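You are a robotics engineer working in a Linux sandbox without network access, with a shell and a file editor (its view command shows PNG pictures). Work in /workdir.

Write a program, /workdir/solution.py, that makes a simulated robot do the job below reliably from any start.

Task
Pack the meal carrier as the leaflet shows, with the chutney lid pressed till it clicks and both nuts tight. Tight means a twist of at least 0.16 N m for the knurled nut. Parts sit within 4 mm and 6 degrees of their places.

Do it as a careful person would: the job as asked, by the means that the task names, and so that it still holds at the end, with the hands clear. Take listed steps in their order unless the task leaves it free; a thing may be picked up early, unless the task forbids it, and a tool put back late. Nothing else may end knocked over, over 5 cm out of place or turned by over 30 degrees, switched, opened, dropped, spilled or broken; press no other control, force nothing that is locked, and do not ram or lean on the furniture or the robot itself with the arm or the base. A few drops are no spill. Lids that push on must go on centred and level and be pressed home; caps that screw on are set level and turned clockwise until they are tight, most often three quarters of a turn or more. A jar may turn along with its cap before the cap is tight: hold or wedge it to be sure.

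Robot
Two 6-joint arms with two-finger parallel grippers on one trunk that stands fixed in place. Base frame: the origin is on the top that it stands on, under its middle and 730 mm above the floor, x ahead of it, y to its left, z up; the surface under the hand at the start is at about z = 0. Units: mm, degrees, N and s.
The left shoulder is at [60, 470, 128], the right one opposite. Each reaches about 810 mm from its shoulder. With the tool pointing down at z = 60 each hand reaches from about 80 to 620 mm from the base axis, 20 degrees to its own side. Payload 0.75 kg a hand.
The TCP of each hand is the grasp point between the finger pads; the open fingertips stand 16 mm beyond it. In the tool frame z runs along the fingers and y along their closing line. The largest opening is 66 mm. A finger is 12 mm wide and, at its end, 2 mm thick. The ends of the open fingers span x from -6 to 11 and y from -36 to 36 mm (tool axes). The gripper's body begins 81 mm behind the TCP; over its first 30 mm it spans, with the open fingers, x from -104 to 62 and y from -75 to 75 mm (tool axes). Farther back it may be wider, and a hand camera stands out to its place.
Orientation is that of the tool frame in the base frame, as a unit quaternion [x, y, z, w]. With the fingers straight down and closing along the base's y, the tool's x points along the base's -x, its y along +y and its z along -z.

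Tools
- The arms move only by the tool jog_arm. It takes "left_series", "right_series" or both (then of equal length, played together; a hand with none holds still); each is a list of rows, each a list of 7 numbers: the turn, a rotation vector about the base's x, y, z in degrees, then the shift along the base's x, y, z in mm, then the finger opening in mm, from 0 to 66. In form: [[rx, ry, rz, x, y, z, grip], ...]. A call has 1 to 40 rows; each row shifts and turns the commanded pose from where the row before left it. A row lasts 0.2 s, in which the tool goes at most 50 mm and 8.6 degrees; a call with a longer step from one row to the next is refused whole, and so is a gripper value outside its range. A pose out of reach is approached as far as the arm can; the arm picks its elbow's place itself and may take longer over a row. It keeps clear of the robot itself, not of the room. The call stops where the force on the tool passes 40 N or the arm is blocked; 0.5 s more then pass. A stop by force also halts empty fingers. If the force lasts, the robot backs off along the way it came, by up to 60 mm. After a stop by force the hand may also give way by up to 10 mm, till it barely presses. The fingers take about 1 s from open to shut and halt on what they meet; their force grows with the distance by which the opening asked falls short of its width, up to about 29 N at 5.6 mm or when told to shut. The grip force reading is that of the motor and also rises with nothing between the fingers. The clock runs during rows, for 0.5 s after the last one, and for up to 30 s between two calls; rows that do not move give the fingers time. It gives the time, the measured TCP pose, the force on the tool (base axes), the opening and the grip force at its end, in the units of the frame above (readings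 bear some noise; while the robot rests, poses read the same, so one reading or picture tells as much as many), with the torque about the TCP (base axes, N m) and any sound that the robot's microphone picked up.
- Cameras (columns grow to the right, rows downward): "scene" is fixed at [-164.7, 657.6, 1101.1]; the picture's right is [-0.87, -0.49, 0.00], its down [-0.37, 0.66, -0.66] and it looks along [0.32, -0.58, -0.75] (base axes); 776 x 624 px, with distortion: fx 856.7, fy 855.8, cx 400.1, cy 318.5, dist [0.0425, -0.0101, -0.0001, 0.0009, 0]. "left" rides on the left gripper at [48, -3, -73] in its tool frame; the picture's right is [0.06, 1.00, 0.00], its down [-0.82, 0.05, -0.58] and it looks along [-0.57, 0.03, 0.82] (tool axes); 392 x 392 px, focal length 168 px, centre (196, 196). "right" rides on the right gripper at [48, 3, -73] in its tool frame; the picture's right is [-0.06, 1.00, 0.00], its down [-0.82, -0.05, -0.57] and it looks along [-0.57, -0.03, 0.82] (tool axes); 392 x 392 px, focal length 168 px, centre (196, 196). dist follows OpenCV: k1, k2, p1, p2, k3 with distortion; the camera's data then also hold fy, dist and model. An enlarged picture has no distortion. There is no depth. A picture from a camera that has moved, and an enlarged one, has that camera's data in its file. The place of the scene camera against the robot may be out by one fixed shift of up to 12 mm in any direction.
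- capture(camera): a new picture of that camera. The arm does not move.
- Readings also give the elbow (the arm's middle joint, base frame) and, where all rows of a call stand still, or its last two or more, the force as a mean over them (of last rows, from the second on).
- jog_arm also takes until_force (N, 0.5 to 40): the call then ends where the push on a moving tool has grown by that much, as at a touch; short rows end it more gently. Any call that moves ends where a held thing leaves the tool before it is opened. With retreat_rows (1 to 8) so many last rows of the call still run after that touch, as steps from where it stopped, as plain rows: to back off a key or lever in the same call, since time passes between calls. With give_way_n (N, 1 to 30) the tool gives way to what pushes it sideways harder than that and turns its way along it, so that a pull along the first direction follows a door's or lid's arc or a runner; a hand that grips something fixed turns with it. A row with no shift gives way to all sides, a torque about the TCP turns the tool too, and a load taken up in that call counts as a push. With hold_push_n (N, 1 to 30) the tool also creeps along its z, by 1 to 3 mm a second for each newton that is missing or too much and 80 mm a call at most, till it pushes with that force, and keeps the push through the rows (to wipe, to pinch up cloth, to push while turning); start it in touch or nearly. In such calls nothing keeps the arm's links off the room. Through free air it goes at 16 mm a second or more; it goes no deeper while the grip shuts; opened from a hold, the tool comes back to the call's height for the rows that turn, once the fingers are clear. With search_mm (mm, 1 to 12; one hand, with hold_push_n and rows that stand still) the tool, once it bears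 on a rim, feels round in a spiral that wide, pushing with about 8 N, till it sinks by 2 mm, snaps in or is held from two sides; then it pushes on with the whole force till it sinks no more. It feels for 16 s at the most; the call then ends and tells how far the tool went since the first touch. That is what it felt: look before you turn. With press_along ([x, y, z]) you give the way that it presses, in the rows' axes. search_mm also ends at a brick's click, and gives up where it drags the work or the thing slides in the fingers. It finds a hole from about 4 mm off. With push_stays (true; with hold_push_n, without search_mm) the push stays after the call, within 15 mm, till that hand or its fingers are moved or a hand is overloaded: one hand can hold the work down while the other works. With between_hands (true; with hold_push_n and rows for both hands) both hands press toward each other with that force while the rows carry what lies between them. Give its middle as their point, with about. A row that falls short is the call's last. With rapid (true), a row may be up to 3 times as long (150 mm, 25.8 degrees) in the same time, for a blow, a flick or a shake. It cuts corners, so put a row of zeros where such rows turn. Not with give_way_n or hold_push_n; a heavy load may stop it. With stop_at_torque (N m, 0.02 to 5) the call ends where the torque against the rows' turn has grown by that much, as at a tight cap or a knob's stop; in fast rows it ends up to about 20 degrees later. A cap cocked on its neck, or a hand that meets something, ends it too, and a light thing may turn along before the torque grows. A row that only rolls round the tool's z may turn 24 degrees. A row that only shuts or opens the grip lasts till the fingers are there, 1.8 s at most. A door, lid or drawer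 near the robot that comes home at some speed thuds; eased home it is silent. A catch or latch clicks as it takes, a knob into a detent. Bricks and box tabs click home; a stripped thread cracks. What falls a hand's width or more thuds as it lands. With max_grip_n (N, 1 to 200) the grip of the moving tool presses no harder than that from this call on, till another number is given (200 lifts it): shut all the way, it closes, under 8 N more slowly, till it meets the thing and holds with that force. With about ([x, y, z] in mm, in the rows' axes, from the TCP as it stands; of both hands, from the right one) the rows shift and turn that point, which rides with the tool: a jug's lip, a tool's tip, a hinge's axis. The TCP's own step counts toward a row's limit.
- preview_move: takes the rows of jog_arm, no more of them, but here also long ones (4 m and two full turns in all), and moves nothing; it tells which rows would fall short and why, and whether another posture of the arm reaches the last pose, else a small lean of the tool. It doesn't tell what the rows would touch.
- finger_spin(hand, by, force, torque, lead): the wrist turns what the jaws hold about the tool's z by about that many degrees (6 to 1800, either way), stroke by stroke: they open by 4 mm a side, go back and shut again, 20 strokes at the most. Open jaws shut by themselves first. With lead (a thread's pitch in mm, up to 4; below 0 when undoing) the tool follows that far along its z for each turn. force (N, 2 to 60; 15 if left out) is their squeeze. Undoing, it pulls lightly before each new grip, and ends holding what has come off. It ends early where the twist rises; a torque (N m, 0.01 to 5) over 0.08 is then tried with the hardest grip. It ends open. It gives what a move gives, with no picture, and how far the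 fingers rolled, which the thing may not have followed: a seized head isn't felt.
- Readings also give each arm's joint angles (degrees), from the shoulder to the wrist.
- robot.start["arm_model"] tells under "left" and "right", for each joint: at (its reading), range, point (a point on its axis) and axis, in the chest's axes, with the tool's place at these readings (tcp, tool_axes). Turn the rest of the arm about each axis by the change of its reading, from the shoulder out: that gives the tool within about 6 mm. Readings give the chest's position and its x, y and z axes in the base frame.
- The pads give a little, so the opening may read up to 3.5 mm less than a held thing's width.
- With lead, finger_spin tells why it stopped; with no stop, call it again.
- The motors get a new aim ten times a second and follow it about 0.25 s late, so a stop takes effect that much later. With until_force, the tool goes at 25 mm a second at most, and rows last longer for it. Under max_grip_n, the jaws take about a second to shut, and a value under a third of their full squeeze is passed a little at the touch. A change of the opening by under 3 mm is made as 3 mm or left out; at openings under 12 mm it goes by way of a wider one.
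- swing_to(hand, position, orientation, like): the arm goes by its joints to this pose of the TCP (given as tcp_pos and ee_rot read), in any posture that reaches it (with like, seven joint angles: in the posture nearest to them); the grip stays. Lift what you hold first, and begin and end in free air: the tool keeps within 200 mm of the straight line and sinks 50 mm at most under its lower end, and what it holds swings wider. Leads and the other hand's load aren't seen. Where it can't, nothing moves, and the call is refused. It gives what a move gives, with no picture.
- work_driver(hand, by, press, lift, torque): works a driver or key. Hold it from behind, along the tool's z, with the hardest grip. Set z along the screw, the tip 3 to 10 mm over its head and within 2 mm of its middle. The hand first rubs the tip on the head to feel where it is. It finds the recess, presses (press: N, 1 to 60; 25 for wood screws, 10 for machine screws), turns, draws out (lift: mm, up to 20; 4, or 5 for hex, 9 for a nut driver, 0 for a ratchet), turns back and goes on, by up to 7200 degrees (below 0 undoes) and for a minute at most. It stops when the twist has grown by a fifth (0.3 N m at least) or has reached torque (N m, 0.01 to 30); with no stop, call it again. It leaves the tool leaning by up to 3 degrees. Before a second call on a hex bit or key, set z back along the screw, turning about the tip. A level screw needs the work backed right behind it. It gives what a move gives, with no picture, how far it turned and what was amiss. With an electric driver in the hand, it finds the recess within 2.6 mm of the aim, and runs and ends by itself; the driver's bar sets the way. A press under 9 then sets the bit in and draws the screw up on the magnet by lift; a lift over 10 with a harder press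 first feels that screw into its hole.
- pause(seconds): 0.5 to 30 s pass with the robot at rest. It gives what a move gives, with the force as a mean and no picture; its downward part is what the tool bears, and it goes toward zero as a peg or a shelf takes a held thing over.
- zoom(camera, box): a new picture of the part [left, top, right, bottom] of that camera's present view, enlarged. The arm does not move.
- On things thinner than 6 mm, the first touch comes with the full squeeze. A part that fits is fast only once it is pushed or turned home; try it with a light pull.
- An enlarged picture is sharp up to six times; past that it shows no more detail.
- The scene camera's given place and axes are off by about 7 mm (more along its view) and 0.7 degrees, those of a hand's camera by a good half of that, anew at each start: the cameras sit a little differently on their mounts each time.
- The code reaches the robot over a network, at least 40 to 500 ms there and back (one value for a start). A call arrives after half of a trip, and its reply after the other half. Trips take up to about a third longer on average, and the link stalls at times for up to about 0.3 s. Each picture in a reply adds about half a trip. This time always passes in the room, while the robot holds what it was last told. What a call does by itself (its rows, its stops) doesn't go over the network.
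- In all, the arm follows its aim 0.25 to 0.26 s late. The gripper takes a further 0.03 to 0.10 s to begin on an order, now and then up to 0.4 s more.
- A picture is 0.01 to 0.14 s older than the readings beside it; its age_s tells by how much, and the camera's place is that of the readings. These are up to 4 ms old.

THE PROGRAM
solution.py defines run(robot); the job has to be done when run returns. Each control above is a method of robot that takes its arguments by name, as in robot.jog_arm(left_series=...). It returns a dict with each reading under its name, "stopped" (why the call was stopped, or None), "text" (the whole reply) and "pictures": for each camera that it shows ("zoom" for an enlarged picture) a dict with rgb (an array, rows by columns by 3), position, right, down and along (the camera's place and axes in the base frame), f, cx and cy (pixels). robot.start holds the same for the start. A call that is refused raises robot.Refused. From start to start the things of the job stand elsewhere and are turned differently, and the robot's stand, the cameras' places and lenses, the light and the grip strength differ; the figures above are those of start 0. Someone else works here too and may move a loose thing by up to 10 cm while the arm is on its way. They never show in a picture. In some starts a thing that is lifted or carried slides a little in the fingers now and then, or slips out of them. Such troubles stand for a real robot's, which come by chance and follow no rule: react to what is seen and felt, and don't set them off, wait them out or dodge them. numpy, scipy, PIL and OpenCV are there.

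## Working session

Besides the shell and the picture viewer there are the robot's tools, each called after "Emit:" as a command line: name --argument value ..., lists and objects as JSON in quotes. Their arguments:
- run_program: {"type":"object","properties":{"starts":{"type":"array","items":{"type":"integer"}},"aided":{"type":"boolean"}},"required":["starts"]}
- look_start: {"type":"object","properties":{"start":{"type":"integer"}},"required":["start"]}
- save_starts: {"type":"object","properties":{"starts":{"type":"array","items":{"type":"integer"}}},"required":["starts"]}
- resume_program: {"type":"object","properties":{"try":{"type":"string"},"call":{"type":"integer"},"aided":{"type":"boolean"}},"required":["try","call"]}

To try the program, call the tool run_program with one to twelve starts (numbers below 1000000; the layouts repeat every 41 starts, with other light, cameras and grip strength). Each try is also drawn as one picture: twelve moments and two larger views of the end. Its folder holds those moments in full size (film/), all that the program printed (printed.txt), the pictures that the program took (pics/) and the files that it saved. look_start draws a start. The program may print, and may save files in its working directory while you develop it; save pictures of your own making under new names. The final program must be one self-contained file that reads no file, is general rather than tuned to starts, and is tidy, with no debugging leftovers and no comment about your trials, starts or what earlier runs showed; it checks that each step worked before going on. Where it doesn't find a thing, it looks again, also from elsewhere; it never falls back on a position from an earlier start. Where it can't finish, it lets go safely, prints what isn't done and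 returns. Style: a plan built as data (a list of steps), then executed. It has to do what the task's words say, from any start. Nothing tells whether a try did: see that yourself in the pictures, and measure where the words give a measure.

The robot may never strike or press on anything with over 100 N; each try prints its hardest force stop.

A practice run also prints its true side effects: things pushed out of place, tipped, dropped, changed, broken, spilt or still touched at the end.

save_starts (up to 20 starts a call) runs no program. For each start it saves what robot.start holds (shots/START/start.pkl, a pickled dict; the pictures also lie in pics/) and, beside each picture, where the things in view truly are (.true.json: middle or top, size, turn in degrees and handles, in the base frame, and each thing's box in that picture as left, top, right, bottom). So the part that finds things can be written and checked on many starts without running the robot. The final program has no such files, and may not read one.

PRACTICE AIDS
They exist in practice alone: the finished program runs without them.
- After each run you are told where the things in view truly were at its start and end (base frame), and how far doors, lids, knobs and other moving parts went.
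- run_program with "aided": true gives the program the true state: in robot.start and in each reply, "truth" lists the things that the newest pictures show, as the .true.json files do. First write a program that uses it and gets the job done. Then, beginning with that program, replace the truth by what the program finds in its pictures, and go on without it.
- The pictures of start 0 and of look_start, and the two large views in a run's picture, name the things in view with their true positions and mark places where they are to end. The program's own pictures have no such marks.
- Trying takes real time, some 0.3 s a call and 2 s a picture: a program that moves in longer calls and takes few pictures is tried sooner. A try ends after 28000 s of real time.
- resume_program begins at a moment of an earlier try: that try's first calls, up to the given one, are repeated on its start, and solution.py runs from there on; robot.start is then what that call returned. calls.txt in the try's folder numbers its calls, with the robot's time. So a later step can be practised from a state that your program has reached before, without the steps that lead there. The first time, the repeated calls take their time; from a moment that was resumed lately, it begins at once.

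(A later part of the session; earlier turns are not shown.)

```bash
cd /workdir && cat dev/lg.sh; grep -n "INJECT" -A60 runs/018_start13/log.txt | cut -c1-220 | head -120
```

```text
#!/bin/bash
# lg.sh RUN FROMSTEP TOSTEP [width] : compact log
awk -v a="$2" -v b="$3" '/^=== STEP/{s=$3} s>=a && s<=b' runs/$1*/log.txt | grep -v "zoom\|capture\|^      l rot" | sed -E 's/ +/ /g; s/\[ /[/g; s/ \]/]/g; s/(frame|ricetin|lentiltin|datetin|chutneypo|chutneyli|carrierli)=/\1=/g; s/ricetin/ri/g; s/lentiltin/le/g; s/datetin/da/g; s/carrierli/lid/g; s/chutneypo/pot/g; s/chutneyli/cap/g; s/frame=/fr=/g; s/handle=/ha=/g; s/=0\././g; s/ jog//; s/\.0([],])/\1/g' | cut -c1-${4:-230}
587:INJECT first nut ('drop', (1, 0, 0), 20, 110, 0, -20)
588- #328 t=647 jog r 21  [253.2, -225.2, 145.9] F [1.1, 1.1, -0.7] w 65.3 0.1   
589- #329 zoom right [152, 83, 250, 181] 
590-locate first nut True r:firstnut=0.88/177 rot [0. 0. 0.] mm [ 0.1 -0.8  1.1] at [ 253.2 -220.1    5.1] tilt [0. 0.] yaw 60.0
591- #330 t=650 jog r 9  [249.4, -227.9, 56.7] F [-1.1, -0.8, -1.6] w 50.3 0.0   
592- #331 t=652 jog r 4  [252.5, -225.9, 57.0] F [2.4, 1.9, -0.7] w 50.3 0.2   
593-reach 2 calls within 2 miss [-0.3 -1.2 -0.1  1.5] lean 0.7
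594- #332 zoom right [154, 112, 252, 210] 
595-locate first nut True r:firstnut=0.77/308 rot [0.  0.  0.1] mm [ 0.2  0.1 -0.2] at [ 253.4 -220.     4.8] tilt [0. 0.] yaw 60.1
596- #333 t=655 jog r 8  [250.7, -226.9, 22.1] F [0.9, 1.7, -0.1] w 50.3 0.0   
597-reach 1 calls within 1.2 miss [-0.3  0.6  1.   1.4] lean 0.3
598- #334 zoom right [142, 130, 263, 251] 
599-locate first nut True r:firstnut=0.77/331 rot [ 0.  0. -0.] mm [ 0.5 -0.1 -0.1] at [ 253.9 -220.1    4.8] tilt [0. 0.] yaw 60.1
600- #335 t=656 jog r 3  [252.3, -226.0, 22.4] F [1.4, 2.5, -1.4] w 50.3 0.0   
601-reach 1 calls within 1.2 miss [-0.1 -0.6 -0.   1. ] lean 0.2
602- #336 t=658 jog r 2 {'max_grip_n': 20} [252.5, -225.8, 22.5] F [0.5, -0.7, -0.7] w 27.0 17.8   [0.09, -0.1, 0.06]
603- #337 t=661 jog r 8  [254.3, -223.3, 62.6] F [-0.4, -1.9, 1.3] w 27.0 17.5   
604- #338 t=665 jog r 17  [254.1, -241.2, 137.5] F [-0.1, 0.7, 0.8] w 27.0 17.6   
605- #339 t=667 jog r 2 {'max_grip_n': 200} [254.1, -241.2, 137.4] F [-0.8, 0.1, 0.1] w 66.0 0.2  ['heard: thud'] [0.05, -0.05, -0.01]
606- #340 t=668 jog r 2 {'max_grip_n': 200} [254.0, -241.2, 137.4] F [-0.6, -1.3, 0.0] w 66.0 0.1   [0.03, -0.05, 0.0]
607- #341 t=670 jog r 2 {'max_grip_n': 200} [254.0, -241.3, 137.3] F [-0.5, -0.1, 0.5] w 0.0 23.7   [0.0, -0.02, -0.03]
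608-TROUBLE Trouble('injected')
609-RECOVER
610- #342 t=672 jog r 2 {'max_grip_n': 200} [254.1, -240.7, 137.3] F [-0.4, -0.5, 0.4] w 36.0 0.1   [0.0, -0.04, 0.01]
611- #343 t=674 jog r 9  [254.9, -240.8, 177.7] F [-1.1, 0.4, 0.0] w 36.0 0.0   
612- #344 t=676 jog r 5  [256.0, -240.5, 226.7] F [0.8, -0.2, 1.1] w 66.0 0.1   
613- #345 capture right 
614-detect nut 1 True 0.1s [ 241.1 -105.3    4. ] tilt [0. 0.] yaw -0.0 err [ 2. -1.] 65
615- #346 zoom right [172, 79, 270, 177] 
616-sighting nut 0.57 [ 240.8 -105.7    4. ] tilt [0. 0.] yaw 0.0 [([239.0, -104.0, 10.0], 168, -65.0), ([350.0, -226.0, 12.0], 0, -93.0)]
617-detect nut on edge 1 True 0.6s [450.3 106.3   4. ] tilt [0. 0.] yaw -117.0 
618- #347 zoom right [141, 166, 239, 264] 
619-sighting nut on edge 0.52 [444.5 109.5   4. ] tilt [0. 0.] yaw -116.9 [([239.0, -104.0, 10.0], 168, -65.0), ([350.0, -226.0, 12.0], 0, -93.0)]
620-detect upturned nut 1 True 0.1s [ 241.1 -102.8    4. ] tilt [0. 0.] yaw -0.0 
621- #348 zoom right [172, 79, 270, 177] 
622-sighting upturned nut 0.45 [ 241.3 -102.8    4. ] tilt [0. 0.] yaw 0.0 [([239.0, -104.0, 10.0], 168, -65.0), ([350.0, -226.0, 12.0], 0, -93.0)]
623-=== STEP 11 put on first nut from call 348 cpu 117 wall 1275 rss 265
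624- #349 t=682 jog r 12  [240.6, -111.5, 143.5] F [-1.1, -3.4, 0.0] w 66.0 0.0   
625- #350 zoom right [150, 84, 248, 182] 
626-locate first nut True r:firstnut=0.61/174 rot [ 0.  0. -0.] mm [ 0.7  2.2 -4.1] at [ 241.5 -103.5   -0.1] tilt [0. 0.] yaw 60.0
627- #351 t=685 jog r 9  [242.6, -111.2, 110.8] F [-2.0, -4.4, 0.6] w 50.0 0.1 STOP stopped in row 6 (right hand): the force on the tool passed its limit at 58 N (the readings are from after the stop); the commanded pose
628-TROUBLE Trouble('the right arm was stopped (stopped in row 6 (right hand): the force on the tool passed its limit at 58 N (the readings are from after the stop); the commanded pose is now the measured one)')
629-RECOVER
630- #352 t=687 jog r 9  [242.7, -110.2, 150.3] F [0.5, -0.7, -1.0] w 50.0 0.1  ['stops so far: 1, the hardest at 58 N'] 
631- #353 t=690 jog r 6  [244.8, -108.9, 225.6] F [-1.6, -2.3, -2.3] w 66.0 0.0  ['stops so far: 1, the hardest at 58 N'] 
632- #354 capture right 
633-detect nut 1 True 0.1s [ 241.1 -103.5    4. ] tilt [0. 0.] yaw 0.0 err [2. 1.] 65
634- #355 zoom right [151, 66, 249, 164] 
635-sighting nut 0.65 [ 241.  -103.8    4. ] tilt [0. 0.] yaw -0.0 [([239.0, -104.0, 10.0], 168, -65.0), ([350.0, -226.0, 12.0], 0, -93.0)]
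636-detect nut on edge 1 False 0.6s  
637-sighting nut on edge 0.00  [([239.0, -104.0, 10.0], 168, -65.0), ([350.0, -226.0, 12.0], 0, -93.0)]
638-detect upturned nut 1 True 0.1s [ 241.5 -103.4    4. ] tilt [0. 0.] yaw 0.0 
639- #356 zoom right [151, 65, 249, 163] 
640-sighting upturned nut 0.55 [ 241.6 -102.4    3.8] tilt [-1.5 -4.1] yaw -0.1 [([239.0, -104.0, 10.0], 168, -65.0), ([350.0, -226.0, 12.0], 0, -93.0)]
641-=== STEP 11 put on first nut from call 356 cpu 118 wall 1314 rss 265
642- #357 t=694 jog r 9  [239.3, -108.4, 144.0] F [0.0, 0.6, -0.4] w 66.0 0.0  ['stops so far: 1, the hardest at 58 N'] 
643- #358 zoom right [147, 83, 245, 181] 
644-locate first nut True r:firstnut=0.64/177 rot [ 0.  0. -0.] mm [ 0.8 -1.1 -0.6] at [ 241.8 -105.     3.4] tilt [0. 0.] yaw 90.0
645- #359 t=698 jog r 9  [245.7, -109.6, 79.9] F [-1.2, -1.4, 2.8] w 50.2 0.0 STOP stopped in row 9 (right hand): the force on the tool passed its limit at 46 N (the readings are from after the stop); the commanded pose 
646-TROUBLE Trouble('the right arm was stopped (stopped in row 9 (right hand): the force on the tool passed its limit at 46 N (the readings are from after the stop); the commanded pose is now the measured one)')
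647-RECOVER
```

View /workdir/runs/018_start13/film.png

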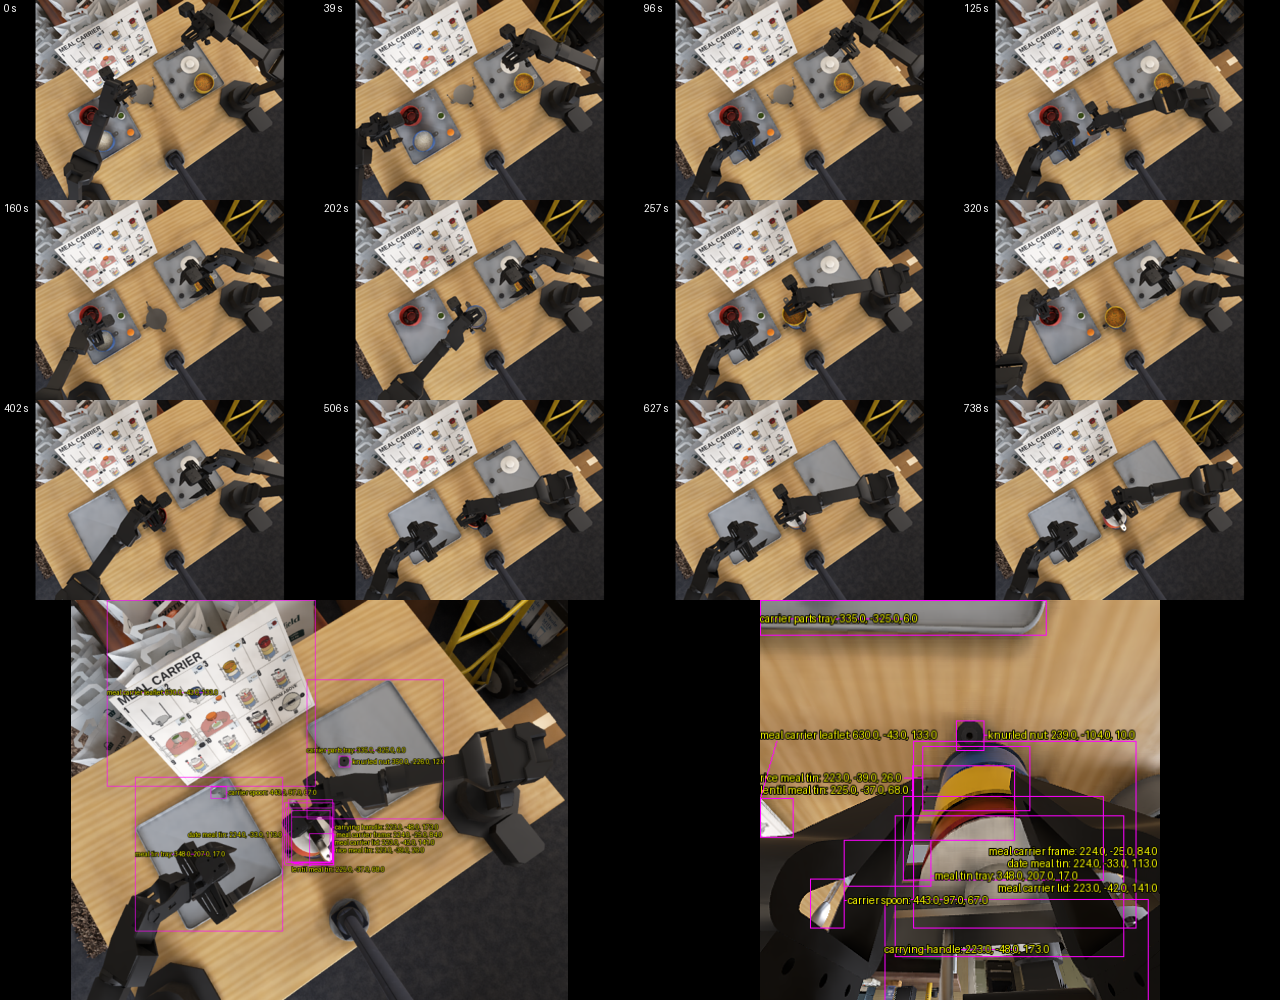

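```bash
cd /workdir && grep -n "INJECT chutney" -A150 runs/018_start16/log.txt | grep -v "zoom\|capture\|^[0-9]*-      l rot" | cut -c1-230 | head -130
```

```text
362:INJECT chutney lid ('over',)
363- #207 t=423 jog l 40  [273.8, 118.8, 224.3] F [4.5, -3.7, 1.6] w 65.6 0.1   
364- #208 t=425 jog l 8  [272.4, 120.6, 142.3] F [0.5, -0.9, -0.8] w 65.6 0.0   
366-locate chutney lid True l:chutneyli=0.96/160 rot [0. 0. 0.] mm [1.5 0.5 0.7] at [233.9  94.2   4.7] tilt [0. 0.] yaw 30.0
367- #210 t=428 jog l 10  [257.7, 117.3, 44.4] F [2.7, -1.9, -1.1] w 55.6 0.1   
368- #211 t=430 jog l 4  [260.1, 116.1, 43.0] F [3.0, -2.5, -0.9] w 55.6 0.0   
369- #212 t=432 jog l 4  [260.4, 116.9, 46.8] F [1.4, -0.8, 0.4] w 55.6 0.0   
370-reach 3 calls within 2 miss [-0.  -0.1  0.1 -1.5] lean 1.2
372-locate chutney lid True l:chutneyli=0.97/256 rot [0. 0. 0.] mm [ 0.8  0.3 -0.1] at [234.7  94.5   4.6] tilt [0. 0.] yaw 30.0
373- #214 t=434 jog l 8  [241.5, 111.3, 13.7] F [-0.3, 0.1, -0.6] w 55.6 0.0   
374- #215 t=436 jog l 5  [244.4, 106.9, 17.4] F [2.4, -2.4, 0.8] w 55.6 0.1   
375-reach 2 calls within 1.2 miss [ 0.1 -0.3  0.9 -1.4] lean 1.3
377-locate chutney lid True l:chutneyli=0.96/202 rot [0. 0. 0.] mm [ 0.2  0.1 -0. ] at [234.9  94.6   4.6] tilt [0. 0.] yaw 30.0
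378-reach 0 calls within 1.2 miss [ 0.1 -0.1  1.1 -1.4] lean 1.3
379- #217 t=439 jog l 2 {'max_grip_n': 15} [244.2, 107.5, 16.8] F [0.7, -0.6, 0.6] w 34.8 12.8   [0.0, -0.11, -0.01]
380- #218 t=446 jog l 33  [285.4, 157.4, 68.5] F [0.1, 0.1, -1.4] w 34.8 12.4   
381- #219 t=449 jog l 12  [285.6, 160.1, 36.3] F [-0.9, -1.8, -1.7] w 34.8 13.0   
382-reach 1 calls within 2 miss [ 0.2 -1.1 -1.6  0.9] lean 0.5
383- #220 t=451 jog l 2 {'max_grip_n': 200} [285.6, 159.9, 36.4] F [-0.4, -2.5, -0.7] w 59.7 0.1   [0.12, -0.05, 0.07]
384- #221 t=459 jog l 36  [292.4, 176.5, 24.3] F [2.0, -0.4, -0.9] w 59.7 0.0   
385- #222 t=460 jog l 3  [292.8, 177.0, 23.9] F [-0.1, -0.4, -0.7] w 59.7 0.0   
386-reach 1 calls within 1.5 miss [-0.4  0.4  0.4 -0. ] lean 0.8
387- #223 t=463 jog l 2 {'max_grip_n': 15} [292.9, 176.9, 24.1] F [1.8, -1.1, 0.1] w 34.6 16.2   [0.05, 0.12, -0.05]
388-inject width 34.6
389- #224 t=470 jog l 30  [286.2, 159.7, 62.5] F [1.6, -3.0, -0.9] w 34.6 15.8   
390- #225 t=473 jog l 12  [285.8, 161.2, 29.6] F [-0.2, -1.6, -2.0] w 34.6 16.1   
391-reach 1 calls within 2 miss [ 0.6 -0.4 -1.6  0.8] lean 0.6
392- #226 t=474 jog l 2 {'max_grip_n': 200} [285.8, 160.9, 29.6] F [1.1, -2.3, -1.9] w 59.4 0.0   [0.09, -0.04, 0.01]
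393- #227 t=477 jog l 12  [250.1, 139.8, 75.9] F [-0.3, 0.2, 0.0] w 59.4 0.0   
394- #228 t=479 jog l 2 {'max_grip_n': 200} [249.6, 139.9, 75.6] F [-0.6, 0.5, -1.6] w 0.0 25.5   [-0.04, -0.01, -0.05]
395-TROUBLE Trouble('injected')
396-RECOVER
397- #229 t=481 jog l 2 {'max_grip_n': 200} [249.6, 139.9, 75.6] F [0.1, -0.6, 0.2] w 44.0 0.1   [0.02, 0.01, 0.04]
398- #230 t=483 jog l 8  [227.2, 125.0, 105.7] F [-0.3, -0.1, 0.8] w 44.0 0.1   
399- #231 t=486 jog l 8  [226.5, 123.9, 232.9] F [-0.5, -0.5, 0.2] w 65.9 0.1   
401-detect chutney lid 1 True 0.1s [278.4 161.2   4. ] tilt [0. 0.] yaw 0.0 err [-9. -8.] 28
403-sighting chutney lid 0.95 [278.6 161.2   4. ] tilt [0. 0.] yaw 0.0 [([287.0, 169.0, 12.0], 180, -28.0)]
404-detect chutney lid on edge 1 False 0.1s  
405-sighting chutney lid on edge 0.00  [([287.0, 169.0, 12.0], 180, -28.0)]
406-detect upturned chutney lid 1 True 0.1s [281.9 163.2   4. ] tilt [0. 0.] yaw -0.0 
408-sighting upturned chutney lid 0.89 [281.7 163.3   4. ] tilt [0. 0.] yaw 0.0 [([287.0, 169.0, 12.0], 180, -28.0)]
409-=== STEP 7 put on chutney lid from call 234 cpu 90 wall 945 rss 264
410- #235 t=496 jog l 40  [286.0, 171.1, 179.7] F [0.5, -1.3, 2.0] w 65.9 0.1   
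411- #236 t=498 jog l 4  [284.2, 171.7, 140.5] F [0.5, -0.4, -1.1] w 65.9 0.1   
413-locate chutney lid True l:chutneyli=0.96/201 rot [0.  0.  0.4] mm [ 5.3  1.3 -2.9] at [283.9 162.5   1.1] tilt [0. 0.] yaw -119.6
414- #238 t=501 jog l 9  [286.7, 171.2, 54.0] F [2.0, -1.3, -1.6] w 55.9 0.0   
415-reach 1 calls within 2 miss [ 0.1 -0.4  0.5  0.5] lean 0.7
417-locate chutney lid True l:chutneyli=0.96/304 rot [0.  0.  0.2] mm [ 0.9  0.3 -0. ] at [284.8 162.8   1.1] tilt [0. 0.] yaw -119.4
418- #240 t=504 jog l 8  [285.9, 172.2, 19.2] F [2.1, -1.4, -2.5] w 55.9 0.0   
419-reach 1 calls within 1.2 miss [-0.1  0.5 -0.3  0.7] lean 0.3
421-locate chutney lid True l:chutneyli=0.80/323 rot [ 0.   0.  -0.1] mm [ 0.4  0.4 -0.6] at [285.2 163.2   0.5] tilt [0. 0.] yaw -119.5
422-reach 0 calls within 1.2 miss [-0.2  0.9  0.1  0.1] lean 0.3
423- #242 t=507 jog l 2 {'max_grip_n': 15} [285.6, 171.9, 19.6] F [2.3, -1.8, 0.0] w 34.8 16.2   [-0.02, 0.07, 0.0]
424- #243 t=509 jog l 8  [287.4, 170.8, 56.7] F [-2.1, 1.6, -0.1] w 34.8 16.0   
425- #244 t=515 jog l 25  [231.7, -53.0, 193.9] F [-0.3, 1.2, -1.9] w 34.8 16.0   
428-watch chutney lid [ -1.4   3.7 175.7] tilt [0.6 3.1] yaw 90.3 | r:frame=0.89/448 r:ricetin=0.82/259 r:lentiltin=0.87/285 r:datetin=0.87/596 r:chutneypo=0.96/125 r:chutneyli=0.72/66 l:frame=0.77/105 l:ricetin=0.53/13 l:lentilti
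429-      truth [ -1.3   4.4 179. ] tilt 178 yaw -178.0
431- #247 t=519 jog l 7  [228.7, -47.7, 145.4] F [1.3, -2.7, 0.1] w 34.8 15.8   
432- #248 t=521 jog l 4  [229.8, -48.7, 143.3] F [-0.6, 1.7, -0.5] w 34.8 16.0   
433- #249 t=522 jog l 3  [229.6, -47.2, 142.7] F [-0.1, 0.2, 0.1] w 34.8 16.0   
434- #250 t=523 jog l 3  [230.0, -48.5, 143.1] F [1.1, -3.5, 1.2] w 34.8 16.2   
435- #251 t=525 jog l 3  [229.6, -47.6, 142.7] F [-0.7, 2.0, -1.2] w 34.8 15.8   
436-reach 4 calls within 0.6 miss [-0.1  0.1 -0.6 -0.3] lean 0.7
439-watch chutney lid [  0.1  -0.4 124.3] tilt [0.2 0.2] yaw 89.9 | r:frame=0.89/483 r:ricetin=0.79/284 r:lentiltin=0.84/316 r:datetin=0.85/619 r:chutneypo=0.93/93 r:chutneyli=0.74/68 l:frame=0.50/69 l:ricetin=0.94/28 l:lentiltin=
440-      truth [ -0.2   0.4 128. ] tilt 180 yaw -178.0
442- #254 t=528 jog l 4  [229.5, -46.2, 138.1] F [-2.3, 4.0, -2.0] w 34.8 16.3   
445-watch chutney lid [  0.5  -1.9 119.5] tilt [0. 0.] yaw 90.0 | r:frame=0.90/483 r:ricetin=0.81/283 r:lentiltin=0.86/316 r:datetin=0.86/617 r:chutneypo=0.93/86 r:chutneyli=0.74/68 l:frame=0.43/71 l:ricetin=0.82/41 l:lentiltin=0.
446-      truth [  0.8  -1.6 124. ] tilt 180 yaw -178.0
448- #257 t=531 jog l 3  [229.7, -47.3, 139.0] F [-0.7, 1.0, 0.7] w 34.8 16.2   
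449-reach 1 calls within 1.2 miss [ 0.5  0.2 -0.7 -1. ] lean 0.3
450- #258 t=533 jog l 6  [230.3, -50.0, 133.3] F [0.3, 3.0, 1.4] w 34.8 15.6   
453-watch chutney lid [ -0.8   2.1 114.6] tilt [ 0.4 -0.2] yaw 89.8 | r:frame=0.90/483 r:ricetin=0.81/283 r:lentiltin=0.86/316 r:datetin=0.85/612 r:chutneypo=0.93/49 r:chutneyli=0.80/70 l:frame=0.41/44 l:ricetin=0.89/19 l:lentilti
454-      truth [ -1.3   3.4 119. ] tilt 179 yaw -178.0
456- #261 t=536 jog l 2 {'max_grip_n': 200} [230.5, -50.3, 133.1] F [0.7, -2.9, 1.3] w 43.7 0.0   [0.11, 0.08, -0.01]
457- #262 t=538 jog l 6  [231.3, -50.7, 154.9] F [1.5, -4.7, 0.8] w 43.7 0.1   
458- #263 t=541 jog l 14  [228.1, 110.6, 268.4] F [0.9, -0.7, 1.1] w 65.9 0.0   
461-watch chutney lid [ -0.9   2.4 114.6] tilt [0.1 0.1] yaw 89.8 | r:frame=0.90/483 r:ricetin=0.82/283 r:lentiltin=0.85/316 r:datetin=0.88/649 r:chutneypo=0.91/54 r:chutneyli=0.87/107 l:frame=0.81/490 l:ricetin=0.82/214 l:lentilt
462-      truth [ -1.3   3.4 119. ] tilt 180 yaw -178.0
464-=== STEP 8 press chutney lid from call 265 cpu 96 wall 1032 rss 264
465- #266 t=550 jog r 33  [229.9, -47.0, 157.4] F [0.6, 3.8, 0.1] w 0.0 23.3   
468-watch chutney lid [ -0.9   2.7 114.8] tilt [-0.5 -0.3] yaw 89.8 | l:frame=0.82/488 l:ricetin=0.85/216 l:lentiltin=0.91/249 l:datetin=0.91/522 l:chutneypo=0.90/61 l:chutneyli=0.92/79 r:frame=0.70/46 r:ricetin=0.52/19 r:lentilti
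469-      truth [ -1.3   3.4 119. ] tilt 180 yaw -178.0
471- #269 t=554 jog r 4  [230.3, -46.4, 150.4] F [0.3, 0.6, 4.4] w 0.0 22.6   
472- #270 t=555 jog r 5  [229.5, -47.4, 150.6] F [-0.6, -3.6, 1.7] w 0.0 22.8   
473- #271 t=557 jog r 5  [229.3, -46.9, 150.4] F [0.3, -1.1, 4.8] w 0.0 22.5   
474- #272 t=558 jog r 4  [229.0, -47.1, 150.3] F [0.9, 0.1, 7.3] w 0.0 23.3   
475- #273 t=560 jog r 3  [227.6, -47.7, 150.4] F [1.5, 0.0, 3.5] w 0.0 23.5   
476-reach 5 calls within 1 miss [-0.1 -0.3  0.1 -3. ] lean 2.6
477- #274 t=563 jog r 10 {'hold_push_n': 15} [227.8, -45.9, 149.6] F [0.1, -1.3, 15.5] w 0.0 23.1   [-0.03, -0.03, 0.01]
478- #275 t=565 jog r 10 {'hold_push_n': 22} [227.9, -44.6, 149.3] F [-0.2, -1.6, 22.6] w 0.0 23.3   [-0.07, 0.07, 0.01]
479- #276 t=568 jog r 10 {'hold_push_n': 30} [228.4, -43.3, 149.2] F [0.5, -2.7, 32.3] w 0.0 23.5   [-0.23, 0.1, -0.01]
480- #277 t=570 jog r 6  [224.8, -47.7, 150.5] F [-0.2, -2.8, 3.0] w 0.0 22.5   
481- #278 t=578 jog r 34  [225.1, -205.2, 257.8] F [-1.1, -2.3, -0.1] w 65.9 0.1   
484-watch chutney lid [  4.1   3.9 114.7] tilt [-0.1  0.2] yaw 89.8 | l:frame=0.84/487 l:ricetin=0.85/211 l:lentiltin=0.93/249 l:datetin=0.89/557 l:chutneypo=0.51/65 l:chutneyli=0.84/86 r:frame=0.88/497 r:ricetin=0.80/293 r:lentil
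485-      truth [  3.7   4.5 119. ] tilt 180 yaw -179.0
487-TROUBLE Trouble('the chutney lid did not click home')
488-RECOVER
489-=== STEP 8 press chutney lid from call 280 cpu 98 wall 1089 rss 264
490- #281 t=587 jog r 33  [226.4, -46.4, 155.3] F [0.1, -0.1, -0.9] w 0.0 26.2   
493-watch chutney lid [  4.    4.2 114.8] tilt [-0.3 -0.2] yaw 89.9 | l:frame=0.83/489 l:ricetin=0.87/215 l:lentiltin=0.93/249 l:datetin=0.90/523 l:chutneypo=0.92/64 l:chutneyli=0.94/78 r:frame=0.62/48 r:ricetin=0.56/10 r:lentilti
494-      truth [  3.7   4.5 119. ] tilt 180 yaw -179.0
496- #284 t=590 jog r 4  [224.2, -47.9, 150.2] F [1.6, 3.4, 6.5] w 0.0 26.0   
497- #285 t=591 jog r 4  [224.0, -48.4, 150.2] F [1.3, -0.3, 4.8] w 0.0 25.5   
498- #286 t=593 jog r 4  [224.0, -48.5, 149.9] F [2.2, 2.4, 8.7] w 0.0 25.6   
499- #287 t=594 jog r 4  [223.9, -48.7, 150.0] F [1.8, 1.1, 8.7] w 0.0 25.8   
500- #288 t=596 jog r 3  [223.5, -48.7, 150.0] F [2.2, 1.0, 7.8] w 0.0 25.5   
501- #289 t=597 jog r 3  [223.1, -49.1, 150.1] F [1.7, 1.6, 6.7] w 0.0 26.2   
502- #290 t=598 jog r 3  [222.7, -49.1, 150.1] F [1.3, -1.3, 4.2] w 0.0 25.6   
503-reach 7 calls within 1 miss [-0.2 -0.2  0.4 -2.8] lean 2.9
504- #291 t=601 jog r 10 {'hold_push_n': 15} [222.6, -48.1, 149.6] F [1.4, 1.5, 17.3] w 0.0 25.2   [-0.13, -0.02, 0.02]
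505- #292 t=604 jog r 10 {'hold_push_n': 22} [222.9, -46.0, 149.6] F [0.8, 0.3, 22.9] w 0.0 25.5   [-0.16, -0.03, -0.01]
506- #293 t=606 jog r 10 {'hold_push_n': 30} [223.5, -44.1, 149.2] F [1.9, -0.5, 31.6] w 0.0 25.8   [-0.14, 0.04, 0.02]
507- #294 t=608 jog r 6  [217.7, -50.1, 150.6] F [-0.6, -4.3, 3.4] w 0.0 25.5   
508- #295 t=616 jog r 34  [226.3, -204.5, 258.7] F [-1.8, -1.3, -1.6] w 65.9 0.0   
511-watch chutney lid [  9.6   5.9 114.7] tilt [0.1 0.1] yaw 89.9 | l:frame=0.84/489 l:ricetin=0.86/214 l:lentiltin=0.93/250 l:datetin=0.89/558 l:chutneypo=0.89/69 l:chutneyli=0.86/85 r:frame=0.89/499 r:ricetin=0.77/290 r:lentilti
512-      truth [  9.7   5.6 119. ] tilt 180 yaw -179.0
```

```bash
cd /workdir && grep -n "INJECT second" -A170 runs/018_start3/log.txt | grep -v "zoom\|capture\|^[0-9]*-      l rot" | cut -c1-230 | head -130
```

```text
806:INJECT second nut ('over',)
807- #473 t=840 jog r 39  [290.6, -237.1, 142.9] F [-0.8, -0.4, -1.7] w 66.0 0.1   
809-locate second nut True r:secondnut=0.88/150 rot [0. 0. 0.] mm [ 1.  -0.2  0.5] at [ 241.9 -226.6    4.5] tilt [0. 0.] yaw -0.1
810- #475 t=843 jog r 10  [275.1, -238.2, 47.6] F [1.7, 1.3, -1.2] w 50.0 0.0   
811-reach 1 calls within 2 miss [-0.3  1.8  0.1 -1.6] lean 0.3
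813-locate second nut True r:secondnut=0.76/242 rot [0. 0. 0.] mm [ 0.4 -0.1 -0.8] at [ 242.4 -226.6    3.7] tilt [0. 0.] yaw -0.1
814- #477 t=845 jog r 8  [257.3, -238.1, 15.7] F [2.7, 1.1, -0.6] w 50.0 0.0   
815-reach 1 calls within 1.2 miss [-0.2  0.7 -0.1  0.5] lean 0.2
817-locate second nut True r:secondnut=0.76/256 rot [0. 0. 0.] mm [ 0.3 -0.  -0.3] at [ 242.7 -226.6    3.4] tilt [0. 0.] yaw -0.1
818-reach 0 calls within 1.2 miss [-0.2  1.  -0.1  0.2] lean 0.2
819- #479 t=848 jog r 2 {'max_grip_n': 20} [257.2, -238.8, 16.3] F [2.6, 1.3, 0.3] w 27.0 18.4   [-0.05, 0.05, 0.0]
820- #480 t=855 jog r 33  [269.7, -287.7, 66.9] F [1.0, -1.3, -2.6] w 27.0 17.7   
821- #481 t=858 jog r 13  [266.2, -287.6, 32.8] F [-0.5, 0.2, -2.9] w 27.0 18.5   
822-reach 1 calls within 2 miss [-0.3  0.   1.1 -1.8] lean 0.3
823- #482 t=860 jog r 2 {'max_grip_n': 200} [266.4, -287.3, 33.0] F [-0.2, 0.9, -2.3] w 60.0 0.1   [-0.01, -0.12, -0.1]
824- #483 t=867 jog r 36  [285.1, -306.3, 19.3] F [-0.1, -0.5, -1.3] w 60.0 0.2   
825- #484 t=869 jog r 4  [285.9, -306.9, 18.7] F [2.6, 1.6, -1.4] w 60.0 0.0   
826-reach 1 calls within 1.5 miss [ 0.6  0.6 -0.8  1.5] lean 0.5
827- #485 t=871 jog r 2 {'max_grip_n': 15} [285.9, -306.9, 18.7] F [0.0, 0.4, -0.1] w 26.5 12.0   [0.04, 0.02, -0.02]
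828-inject width 26.5
829- #486 t=878 jog r 31  [269.4, -289.8, 62.1] F [0.0, -0.3, -4.6] w 26.5 12.8   
830- #487 t=881 jog r 12  [267.9, -289.2, 29.6] F [0.7, 0.0, -3.9] w 26.5 12.5   
831-reach 1 calls within 2 miss [ 0.4 -0.1  1.6 -0.7] lean 0.1
832- #488 t=883 jog r 2 {'max_grip_n': 200} [267.8, -288.6, 30.3] F [-1.1, 0.0, -1.8] w 59.5 0.1   [0.03, 0.05, -0.03]
833- #489 t=885 jog r 11  [230.3, -285.5, 78.5] F [0.7, -0.6, 1.6] w 59.5 0.1   
834- #490 t=887 jog r 2 {'max_grip_n': 200} [230.1, -286.0, 77.8] F [-0.6, -0.4, 0.8] w 0.0 25.6   [0.06, 0.08, -0.03]
835-TROUBLE Trouble('injected')
836-RECOVER
837- #491 t=888 jog r 2 {'max_grip_n': 200} [230.0, -286.0, 77.6] F [0.2, -1.2, 1.0] w 36.0 0.1   [0.02, 0.01, 0.11]
838- #492 t=891 jog r 8  [203.3, -286.2, 109.2] F [0.1, -1.1, 0.8] w 36.0 0.0   
839- #493 t=893 jog r 8  [205.3, -289.1, 239.4] F [0.9, -0.7, 0.7] w 66.0 0.1   
841-detect nut 1 True 0.1s [ 263.3 -298.1    4. ] tilt [0. 0.] yaw 0.0 err [-10.   9.] -73
843-sighting nut 0.83 [ 263.7 -297.8    4. ] tilt [0. 0.] yaw -0.0 [([273.0, -307.0, 12.0], 180, -107.0), ([310.0, -50.0, 160.0], 0, -114.0)]
844-detect nut on edge 1 True 0.5s [ 258.9 -290.3    4. ] tilt [0. 0.] yaw 2.6 
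846-sighting nut on edge 0.41 [ 260.3 -293.9    4. ] tilt [0. 0.] yaw 2.2 [([273.0, -307.0, 12.0], 180, -107.0), ([310.0, -50.0, 160.0], 0, -114.0)]
847-detect upturned nut 1 True 0.1s [ 266.  -298.2    4. ] tilt [0. 0.] yaw -0.0 
849-sighting upturned nut 0.66 [ 266.4 -297.8    4. ] tilt [0. 0.] yaw 0.0 [([273.0, -307.0, 12.0], 180, -107.0), ([310.0, -50.0, 160.0], 0, -114.0)]
850-=== STEP 13 put on second nut from call 497 cpu 144 wall 1712 rss 265
851- #498 t=900 jog r 23  [273.1, -306.3, 143.5] F [1.9, 0.9, -0.9] w 66.0 0.1   
853-locate second nut True r:secondnut=0.85/168 rot [0.  0.  0.3] mm [ 3.4  0.8 -2. ] at [ 267.1 -297.     2. ] tilt [0. 0.] yaw 30.3
854- #500 t=903 jog r 9  [274.5, -306.4, 53.9] F [1.6, 1.1, -0.8] w 50.0 0.0   
855- #501 t=904 jog r 4  [275.7, -304.1, 58.0] F [1.0, 1.6, -0.2] w 50.0 0.0   
856- #502 t=905 jog r 4  [275.1, -305.4, 56.5] F [2.4, 1.6, -1.2] w 50.0 0.1   
857-reach 3 calls within 2 miss [ 0.2  0.1  0.6 -0.6] lean 0.1
859-locate second nut True r:secondnut=0.65/281 rot [0.  0.  0.1] mm [ 1.1 -0.1 -1.6] at [ 268.2 -297.1    0.4] tilt [0. 0.] yaw 30.3
860- #504 t=908 jog r 8  [274.7, -305.3, 19.6] F [-0.3, 0.0, 3.1] w 50.0 0.3   
861- #505 t=909 jog r 3  [275.1, -304.8, 19.7] F [1.0, 0.2, 1.2] w 50.0 0.5   
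862-reach 2 calls within 1.2 miss [ 0.   0.2  0.7 -0.3] lean 0.1
864-locate second nut True r:secondnut=0.67/327 rot [0.  0.  0.1] mm [ 0.8  0.3 -0.2] at [ 269.  -296.8    0.2] tilt [0. 0.] yaw 30.4
865- #507 t=911 jog r 3  [275.8, -304.2, 19.6] F [0.2, 0.2, 1.9] w 50.0 0.6   
866-reach 1 calls within 1.2 miss [-0.1  0.3  0.5 -0.4] lean 0.3
867- #508 t=913 jog r 2 {'max_grip_n': 20} [276.2, -303.2, 19.8] F [2.3, 1.4, 0.7] w 26.2 17.6   [-0.13, 0.11, 0.03]
868- #509 t=915 jog r 8  [277.5, -302.7, 56.3] F [0.4, 0.4, 0.3] w 26.2 17.5   
869- #510 t=921 jog r 28  [167.2, -39.4, 194.3] F [-0.6, -0.7, -0.9] w 26.2 17.2   
872-watch second nut [ 73.   -0.6 176.3] tilt [-0.  -1.9] yaw -179.5 | l:frame=0.75/415 l:ricetin=0.83/206 l:lentiltin=0.86/227 l:datetin=0.83/226 l:carrierli=0.79/279 l:handle=0.92/330 l:firstnut=0.85/70 l:secondnut=0.57/22 r:fra
873-      truth [ 72.8  -1.3 180. ] tilt 178 yaw 45.0
875- #513 t=925 jog r 3  [169.6, -40.1, 196.9] F [0.4, 3.1, 0.4] w 26.2 18.5   
876- #514 t=926 jog r 4  [168.7, -41.3, 190.4] F [-1.0, -3.3, -1.8] w 26.2 18.0   
877- #515 t=927 jog r 3  [168.4, -41.0, 190.9] F [-1.2, -1.0, -0.5] w 26.2 17.4   
878-reach 2 calls within 0.42 miss [-0.1 -0.3  0.2  0.6] lean 0.2
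881-watch second nut [ 71.8   0.7 173. ] tilt [ 0.2 -0.3] yaw -180.0 | l:frame=0.76/412 l:ricetin=0.83/206 l:lentiltin=0.86/227 l:datetin=0.83/225 l:carrierli=0.78/280 l:handle=0.92/328 l:firstnut=0.86/70 l:secondnut=0.61/24 r:fra
882-      truth [ 70.8   0.6 177. ] tilt 180 yaw 44.0
884- #518 t=930 jog r 3  [168.4, -40.8, 191.2] F [-1.1, -2.5, -0.8] w 26.2 17.1   
885- #519 t=932 jog r 3  [168.4, -40.6, 191.3] F [-0.3, -0.6, 0.9] w 26.2 17.5   
886-reach 2 calls within 0.42 miss [-0.  -0.2  0.2  0.1] lean 0.2
889-watch second nut [ 71.9   0.2 173.4] tilt [0.  0.1] yaw -180.0 | l:frame=0.77/412 l:ricetin=0.84/207 l:lentiltin=0.86/227 l:datetin=0.83/224 l:carrierli=0.80/280 l:handle=0.93/330 l:firstnut=0.87/71 l:secondnut=0.60/24 r:frame
890-      truth [ 70.8  -0.4 178. ] tilt 180 yaw 44.0
892- #522 t=936 jog r 6  [168.0, -40.4, 181.5] F [-0.6, -2.2, -1.2] w 26.2 17.7   
895-watch second nut [ 72.4  -0.3 163.4] tilt [-0.3  0.2] yaw 180.0 | l:frame=0.77/396 l:ricetin=0.83/206 l:lentiltin=0.86/227 l:datetin=0.83/224 l:carrierli=0.80/280 l:handle=0.91/330 l:firstnut=0.88/71 l:secondnut=0.82/23 r:fram
896-      truth [ 71.8  -0.3 167. ] tilt 180 yaw 44.0
898-reach 0 calls within 1.2 miss [ 0.   0.4 -0.3  0. ] lean 0.4
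899- #525 t=939 jog r 5  [168.0, -40.4, 174.6] F [0.6, 1.2, 1.4] w 26.2 17.3   
902-watch second nut [ 72.2  -0.3 156.7] tilt [-0.2  0.2] yaw -180.0 | l:frame=0.78/391 l:ricetin=0.83/206 l:lentiltin=0.87/227 l:datetin=0.82/224 l:carrierli=0.78/280 l:handle=0.91/315 l:firstnut=0.88/71 l:secondnut=0.85/23 r:fra
903-      truth [ 71.8  -0.3 161. ] tilt 180 yaw 44.0
905- #528 t=941 jog r 2 {'max_grip_n': 200} [168.1, -40.1, 174.5] F [0.6, 2.4, 2.1] w 36.2 0.1   [-0.12, 0.02, -0.01]
906- #529 t=943 jog r 6  [167.8, -38.6, 200.0] F [0.8, 3.7, 0.7] w 36.2 0.1   
907- #530 t=950 jog r 32  [233.8, -208.9, 267.5] F [-1.1, 0.3, 1.2] w 66.0 0.1   
910-watch second nut [ 72.3   0.5 147.9] tilt [-0.1  0.4] yaw -179.9 | l:frame=0.75/405 l:ricetin=0.83/208 l:lentiltin=0.87/227 l:datetin=0.81/224 l:carrierli=0.75/280 l:handle=0.91/298 l:firstnut=0.89/71 l:secondnut=0.75/66 r:fra
911-      truth [ 71.8   0.7 152. ] tilt 180 yaw 45.0
913-TROUBLE Trouble('the second nut does not sit in its place')
914-RECOVER
915- #533 t=953 jog r 3  [236.0, -205.3, 264.4] F [-1.0, 0.0, 0.5] w 66.0 0.1   
918-watch second nut [ 72.3   0.4 147.9] tilt [-0.3  0.3] yaw -179.9 | l:frame=0.74/405 l:ricetin=0.83/209 l:lentiltin=0.87/226 l:datetin=0.80/225 l:carrierli=0.76/280 l:handle=0.91/298 l:firstnut=0.85/71 l:secondnut=0.75/67 r:fra
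919-      truth [ 71.8   0.7 152. ] tilt 180 yaw 45.0
921-=== STEP 13 put on second nut from call 535 cpu 156 wall 1816 rss 265
922- #536 t=961 jog r 30  [169.8, -36.9, 219.5] F [2.1, 3.8, 1.1] w 66.0 0.0   
924-locate second nut True r:secondnut=0.81/227 rot [-0.1 -0.4 -0.7] mm [-0.8 -1.  -1.6] at [153.1 -40.2 147. ] tilt [0. 0.] yaw -0.6
925- #538 t=963 jog r 4  [168.3, -40.0, 197.4] F [1.1, 2.5, 0.9] w 50.0 0.1   
926- #539 t=964 jog r 4  [167.5, -40.9, 198.4] F [0.8, 4.4, 1.6] w 50.0 0.1   
927- #540 t=966 jog r 4  [167.3, -40.9, 199.0] F [0.0, 3.2, 1.9] w 50.0 0.0   
928-reach 3 calls within 2 miss [ 0.1 -0.1 -0.3  1.8] lean 0.4
930-locate second nut True r:secondnut=0.67/265 rot [ 0.  0. -0.] mm [ 0.4  0.1 -0.7] at [153.6 -40.1 146.2] tilt [0. 0.] yaw -0.6
931- #542 t=968 jog r 8  [167.5, -42.5, 166.0] F [0.1, -2.2, -0.8] w 50.0 0.0   
932- #543 t=969 jog r 3  [168.0, -40.3, 166.2] F [0.8, 1.7, 1.3] w 50.0 0.1   
933-reach 2 calls within 1.2 miss [ 0.2 -0.5 -1.  -1.2] lean 0.5
935-locate second nut True r:secondnut=0.63/308 rot [ 0.  0. -0.] mm [0.4 0.1 0.1] at [154.  -40.1 146.3] tilt [0. 0.] yaw -0.6
936-reach 0 calls within 1.2 miss [ 0.2 -0.  -0.9 -1.1] lean 0.5
937- #545 t=972 jog r 2 {'max_grip_n': 20} [167.9, -40.8, 166.1] F [-0.9, 0.0, 0.6] w 26.2 18.3   [0.05, -0.08, 0.01]
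938- #546 t=974 jog r 8  [168.0, -39.1, 200.8] F [0.2, 2.6, 1.6] w 26.2 18.3   
939- #547 t=975 jog r 4  [168.4, -38.1, 201.5] F [0.8, -1.6, -0.9] w 26.2 18.0   
942-watch second nut [ 72.   -2.2 183.8] tilt [-0.3 -1.1] yaw 179.9 | l:frame=0.78/415 l:ricetin=0.84/209 l:lentiltin=0.87/226 l:datetin=0.81/225 l:carrierli=0.79/280 l:handle=0.93/331 l:firstnut=0.86/70 l:secondnut=0.68/24 r:fram
943-      truth [ 70.8  -2.4 187. ] tilt 179 yaw 45.0
945- #550 t=978 jog r 3  [169.4, -39.6, 199.8] F [0.5, 0.0, -0.3] w 26.2 18.2   
946- #551 t=980 jog r 4  [166.3, -40.6, 190.2] F [0.0, 1.8, -0.1] w 26.2 17.9   
947- #552 t=981 jog r 3  [168.3, -40.2, 190.0] F [0.4, 2.8, 1.4] w 26.2 18.1   
948- #553 t=982 jog r 3  [168.2, -40.3, 189.9] F [0.4, 2.6, 1.4] w 26.2 18.0   
949- #554 t=983 jog r 3  [168.2, -40.3, 189.9] F [0.8, 1.6, 0.1] w 26.2 18.5   
950- #555 t=984 jog r 3  [168.2, -41.4, 189.9] F [0.4, 1.1, -0.7] w 26.2 18.2   
951- #556 t=986 jog r 3  [168.2, -40.7, 189.9] F [1.7, 4.3, 1.7] w 26.2 17.8   
952-reach 6 calls within 0.42 miss [ 0.1 -0.1 -0.   1.4] lean 0.3
955-watch second nut [ 71.5  -0.1 171.4] tilt [0.7 0.5] yaw 180.0 | l:frame=0.80/410 l:ricetin=0.85/203 l:lentiltin=0.86/227 l:datetin=0.82/226 l:carrierli=0.81/281 l:handle=0.93/330 l:firstnut=0.87/71 l:secondnut=0.75/24 r:frame=
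956-      truth [ 70.8  -0.4 175. ] tilt 179 yaw 45.0
958- #559 t=989 jog r 5  [167.7, -41.8, 179.5] F [-0.1, -1.8, -2.2] w 26.2 18.3   
961-watch second nut [ 72.1   1.  161.3] tilt [0.6 0.1] yaw -180.0 | l:frame=0.78/397 l:ricetin=0.83/205 l:lentiltin=0.86/227 l:datetin=0.82/225 l:carrierli=0.77/280 l:handle=0.91/326 l:firstnut=0.86/71 l:secondnut=0.88/24 r:frame
962-      truth [ 71.8   0.7 165. ] tilt 179 yaw 45.0
964-reach 0 calls within 1.2 miss [-0.   0.1  1.  -0. ] lean 0.6
965- #562 t=992 jog r 5  [167.7, -41.8, 173.7] F [0.9, 1.4, -0.8] w 26.2 17.7   
968-watch second nut [ 72.3   1.  155.4] tilt [0.3 0.4] yaw -180.0 | l:frame=0.75/391 l:ricetin=0.83/207 l:lentiltin=0.85/227 l:datetin=0.82/225 l:carrierli=0.77/280 l:handle=0.91/313 l:firstnut=0.88/71 l:secondnut=0.76/25 r:frame
969-      truth [ 71.8   0.7 159. ] tilt 179 yaw 45.0
971- #565 t=995 jog r 2 {'max_grip_n': 200} [167.8, -41.8, 174.0] F [0.4, 1.0, -0.8] w 36.2 0.0   [0.1, 0.03, 0.0]
972- #566 t=996 jog r 6  [168.0, -41.2, 199.6] F [0.3, 1.8, 0.6] w 36.2 0.0   
973- #567 t=1004 jog r 32  [233.5, -209.4, 269.1] F [-1.3, -0.6, 0.3] w 66.0 0.0   
976-watch second nut [ 72.   -0.2 147.9] tilt [-0.1  0.3] yaw -179.8 | l:frame=0.77/405 l:ricetin=0.84/209 l:lentiltin=0.88/227 l:datetin=0.81/225 l:carrierli=0.76/280 l:handle=0.91/297 l:firstnut=0.88/71 l:secondnut=0.70/70 r:fra
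```

```bash
cd /workdir && cat dev/show.py && python dev/show.py 018_start16 4 1.0 233 237 239 241 209 213 && cp /tmp/m.png /tmp/m1.png && python dev/show.py 018_start3 4 1.0 495 499 503 506 476 478 511 512 && cp /tmp/m.png /tmp/m2.png
```

```text
import sys;sys.path.insert(0,'/workdir/dev')
from lib import *
def records(d):
    f=open(d+'/views.pkl','rb')
    while True:
        try: e=pickle.load(f)
        except Exception: return
        yield from (e if isinstance(e,list) else [e])
def load(run,only=None):
    d=glob.glob(f'/workdir/runs/{run}*')[0] if not os.path.exists(run) else run
    out={}
    for e in records(d):
        if only is not None and e['n'] not in only: continue
        v=View(dict(rgb=cv2.imdecode(e['png'],-1),f=e['f'],cx=e['cx'],cy=e['cy']),e['pose'],e['angles'])
        v.clear=np.unpackbits(e['clear'])[:v.clear.size].reshape(v.clear.shape)
        v.e=e;v.parts=[Part(n,T,k) for n,k,T,_,_ in e['fit']];out[e['n']]=v
    return out
if __name__=='__main__':
    V=load(sys.argv[1],[int(a.rstrip('r')) for a in sys.argv[4:]]);cols=int(sys.argv[2]);scale=float(sys.argv[3]);ims=[]
    for a in sys.argv[4:]:
        raw=a.endswith('r');v=V[int(a.rstrip('r'))]
        im=overlay(v,[] if raw else v.parts,scale);cv2.putText(im,a+v.e['side'][0],(4,16),0,.55,(255,0,255),2);ims.append(im)
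    montage(ims,'/tmp/m.png',cols)
```

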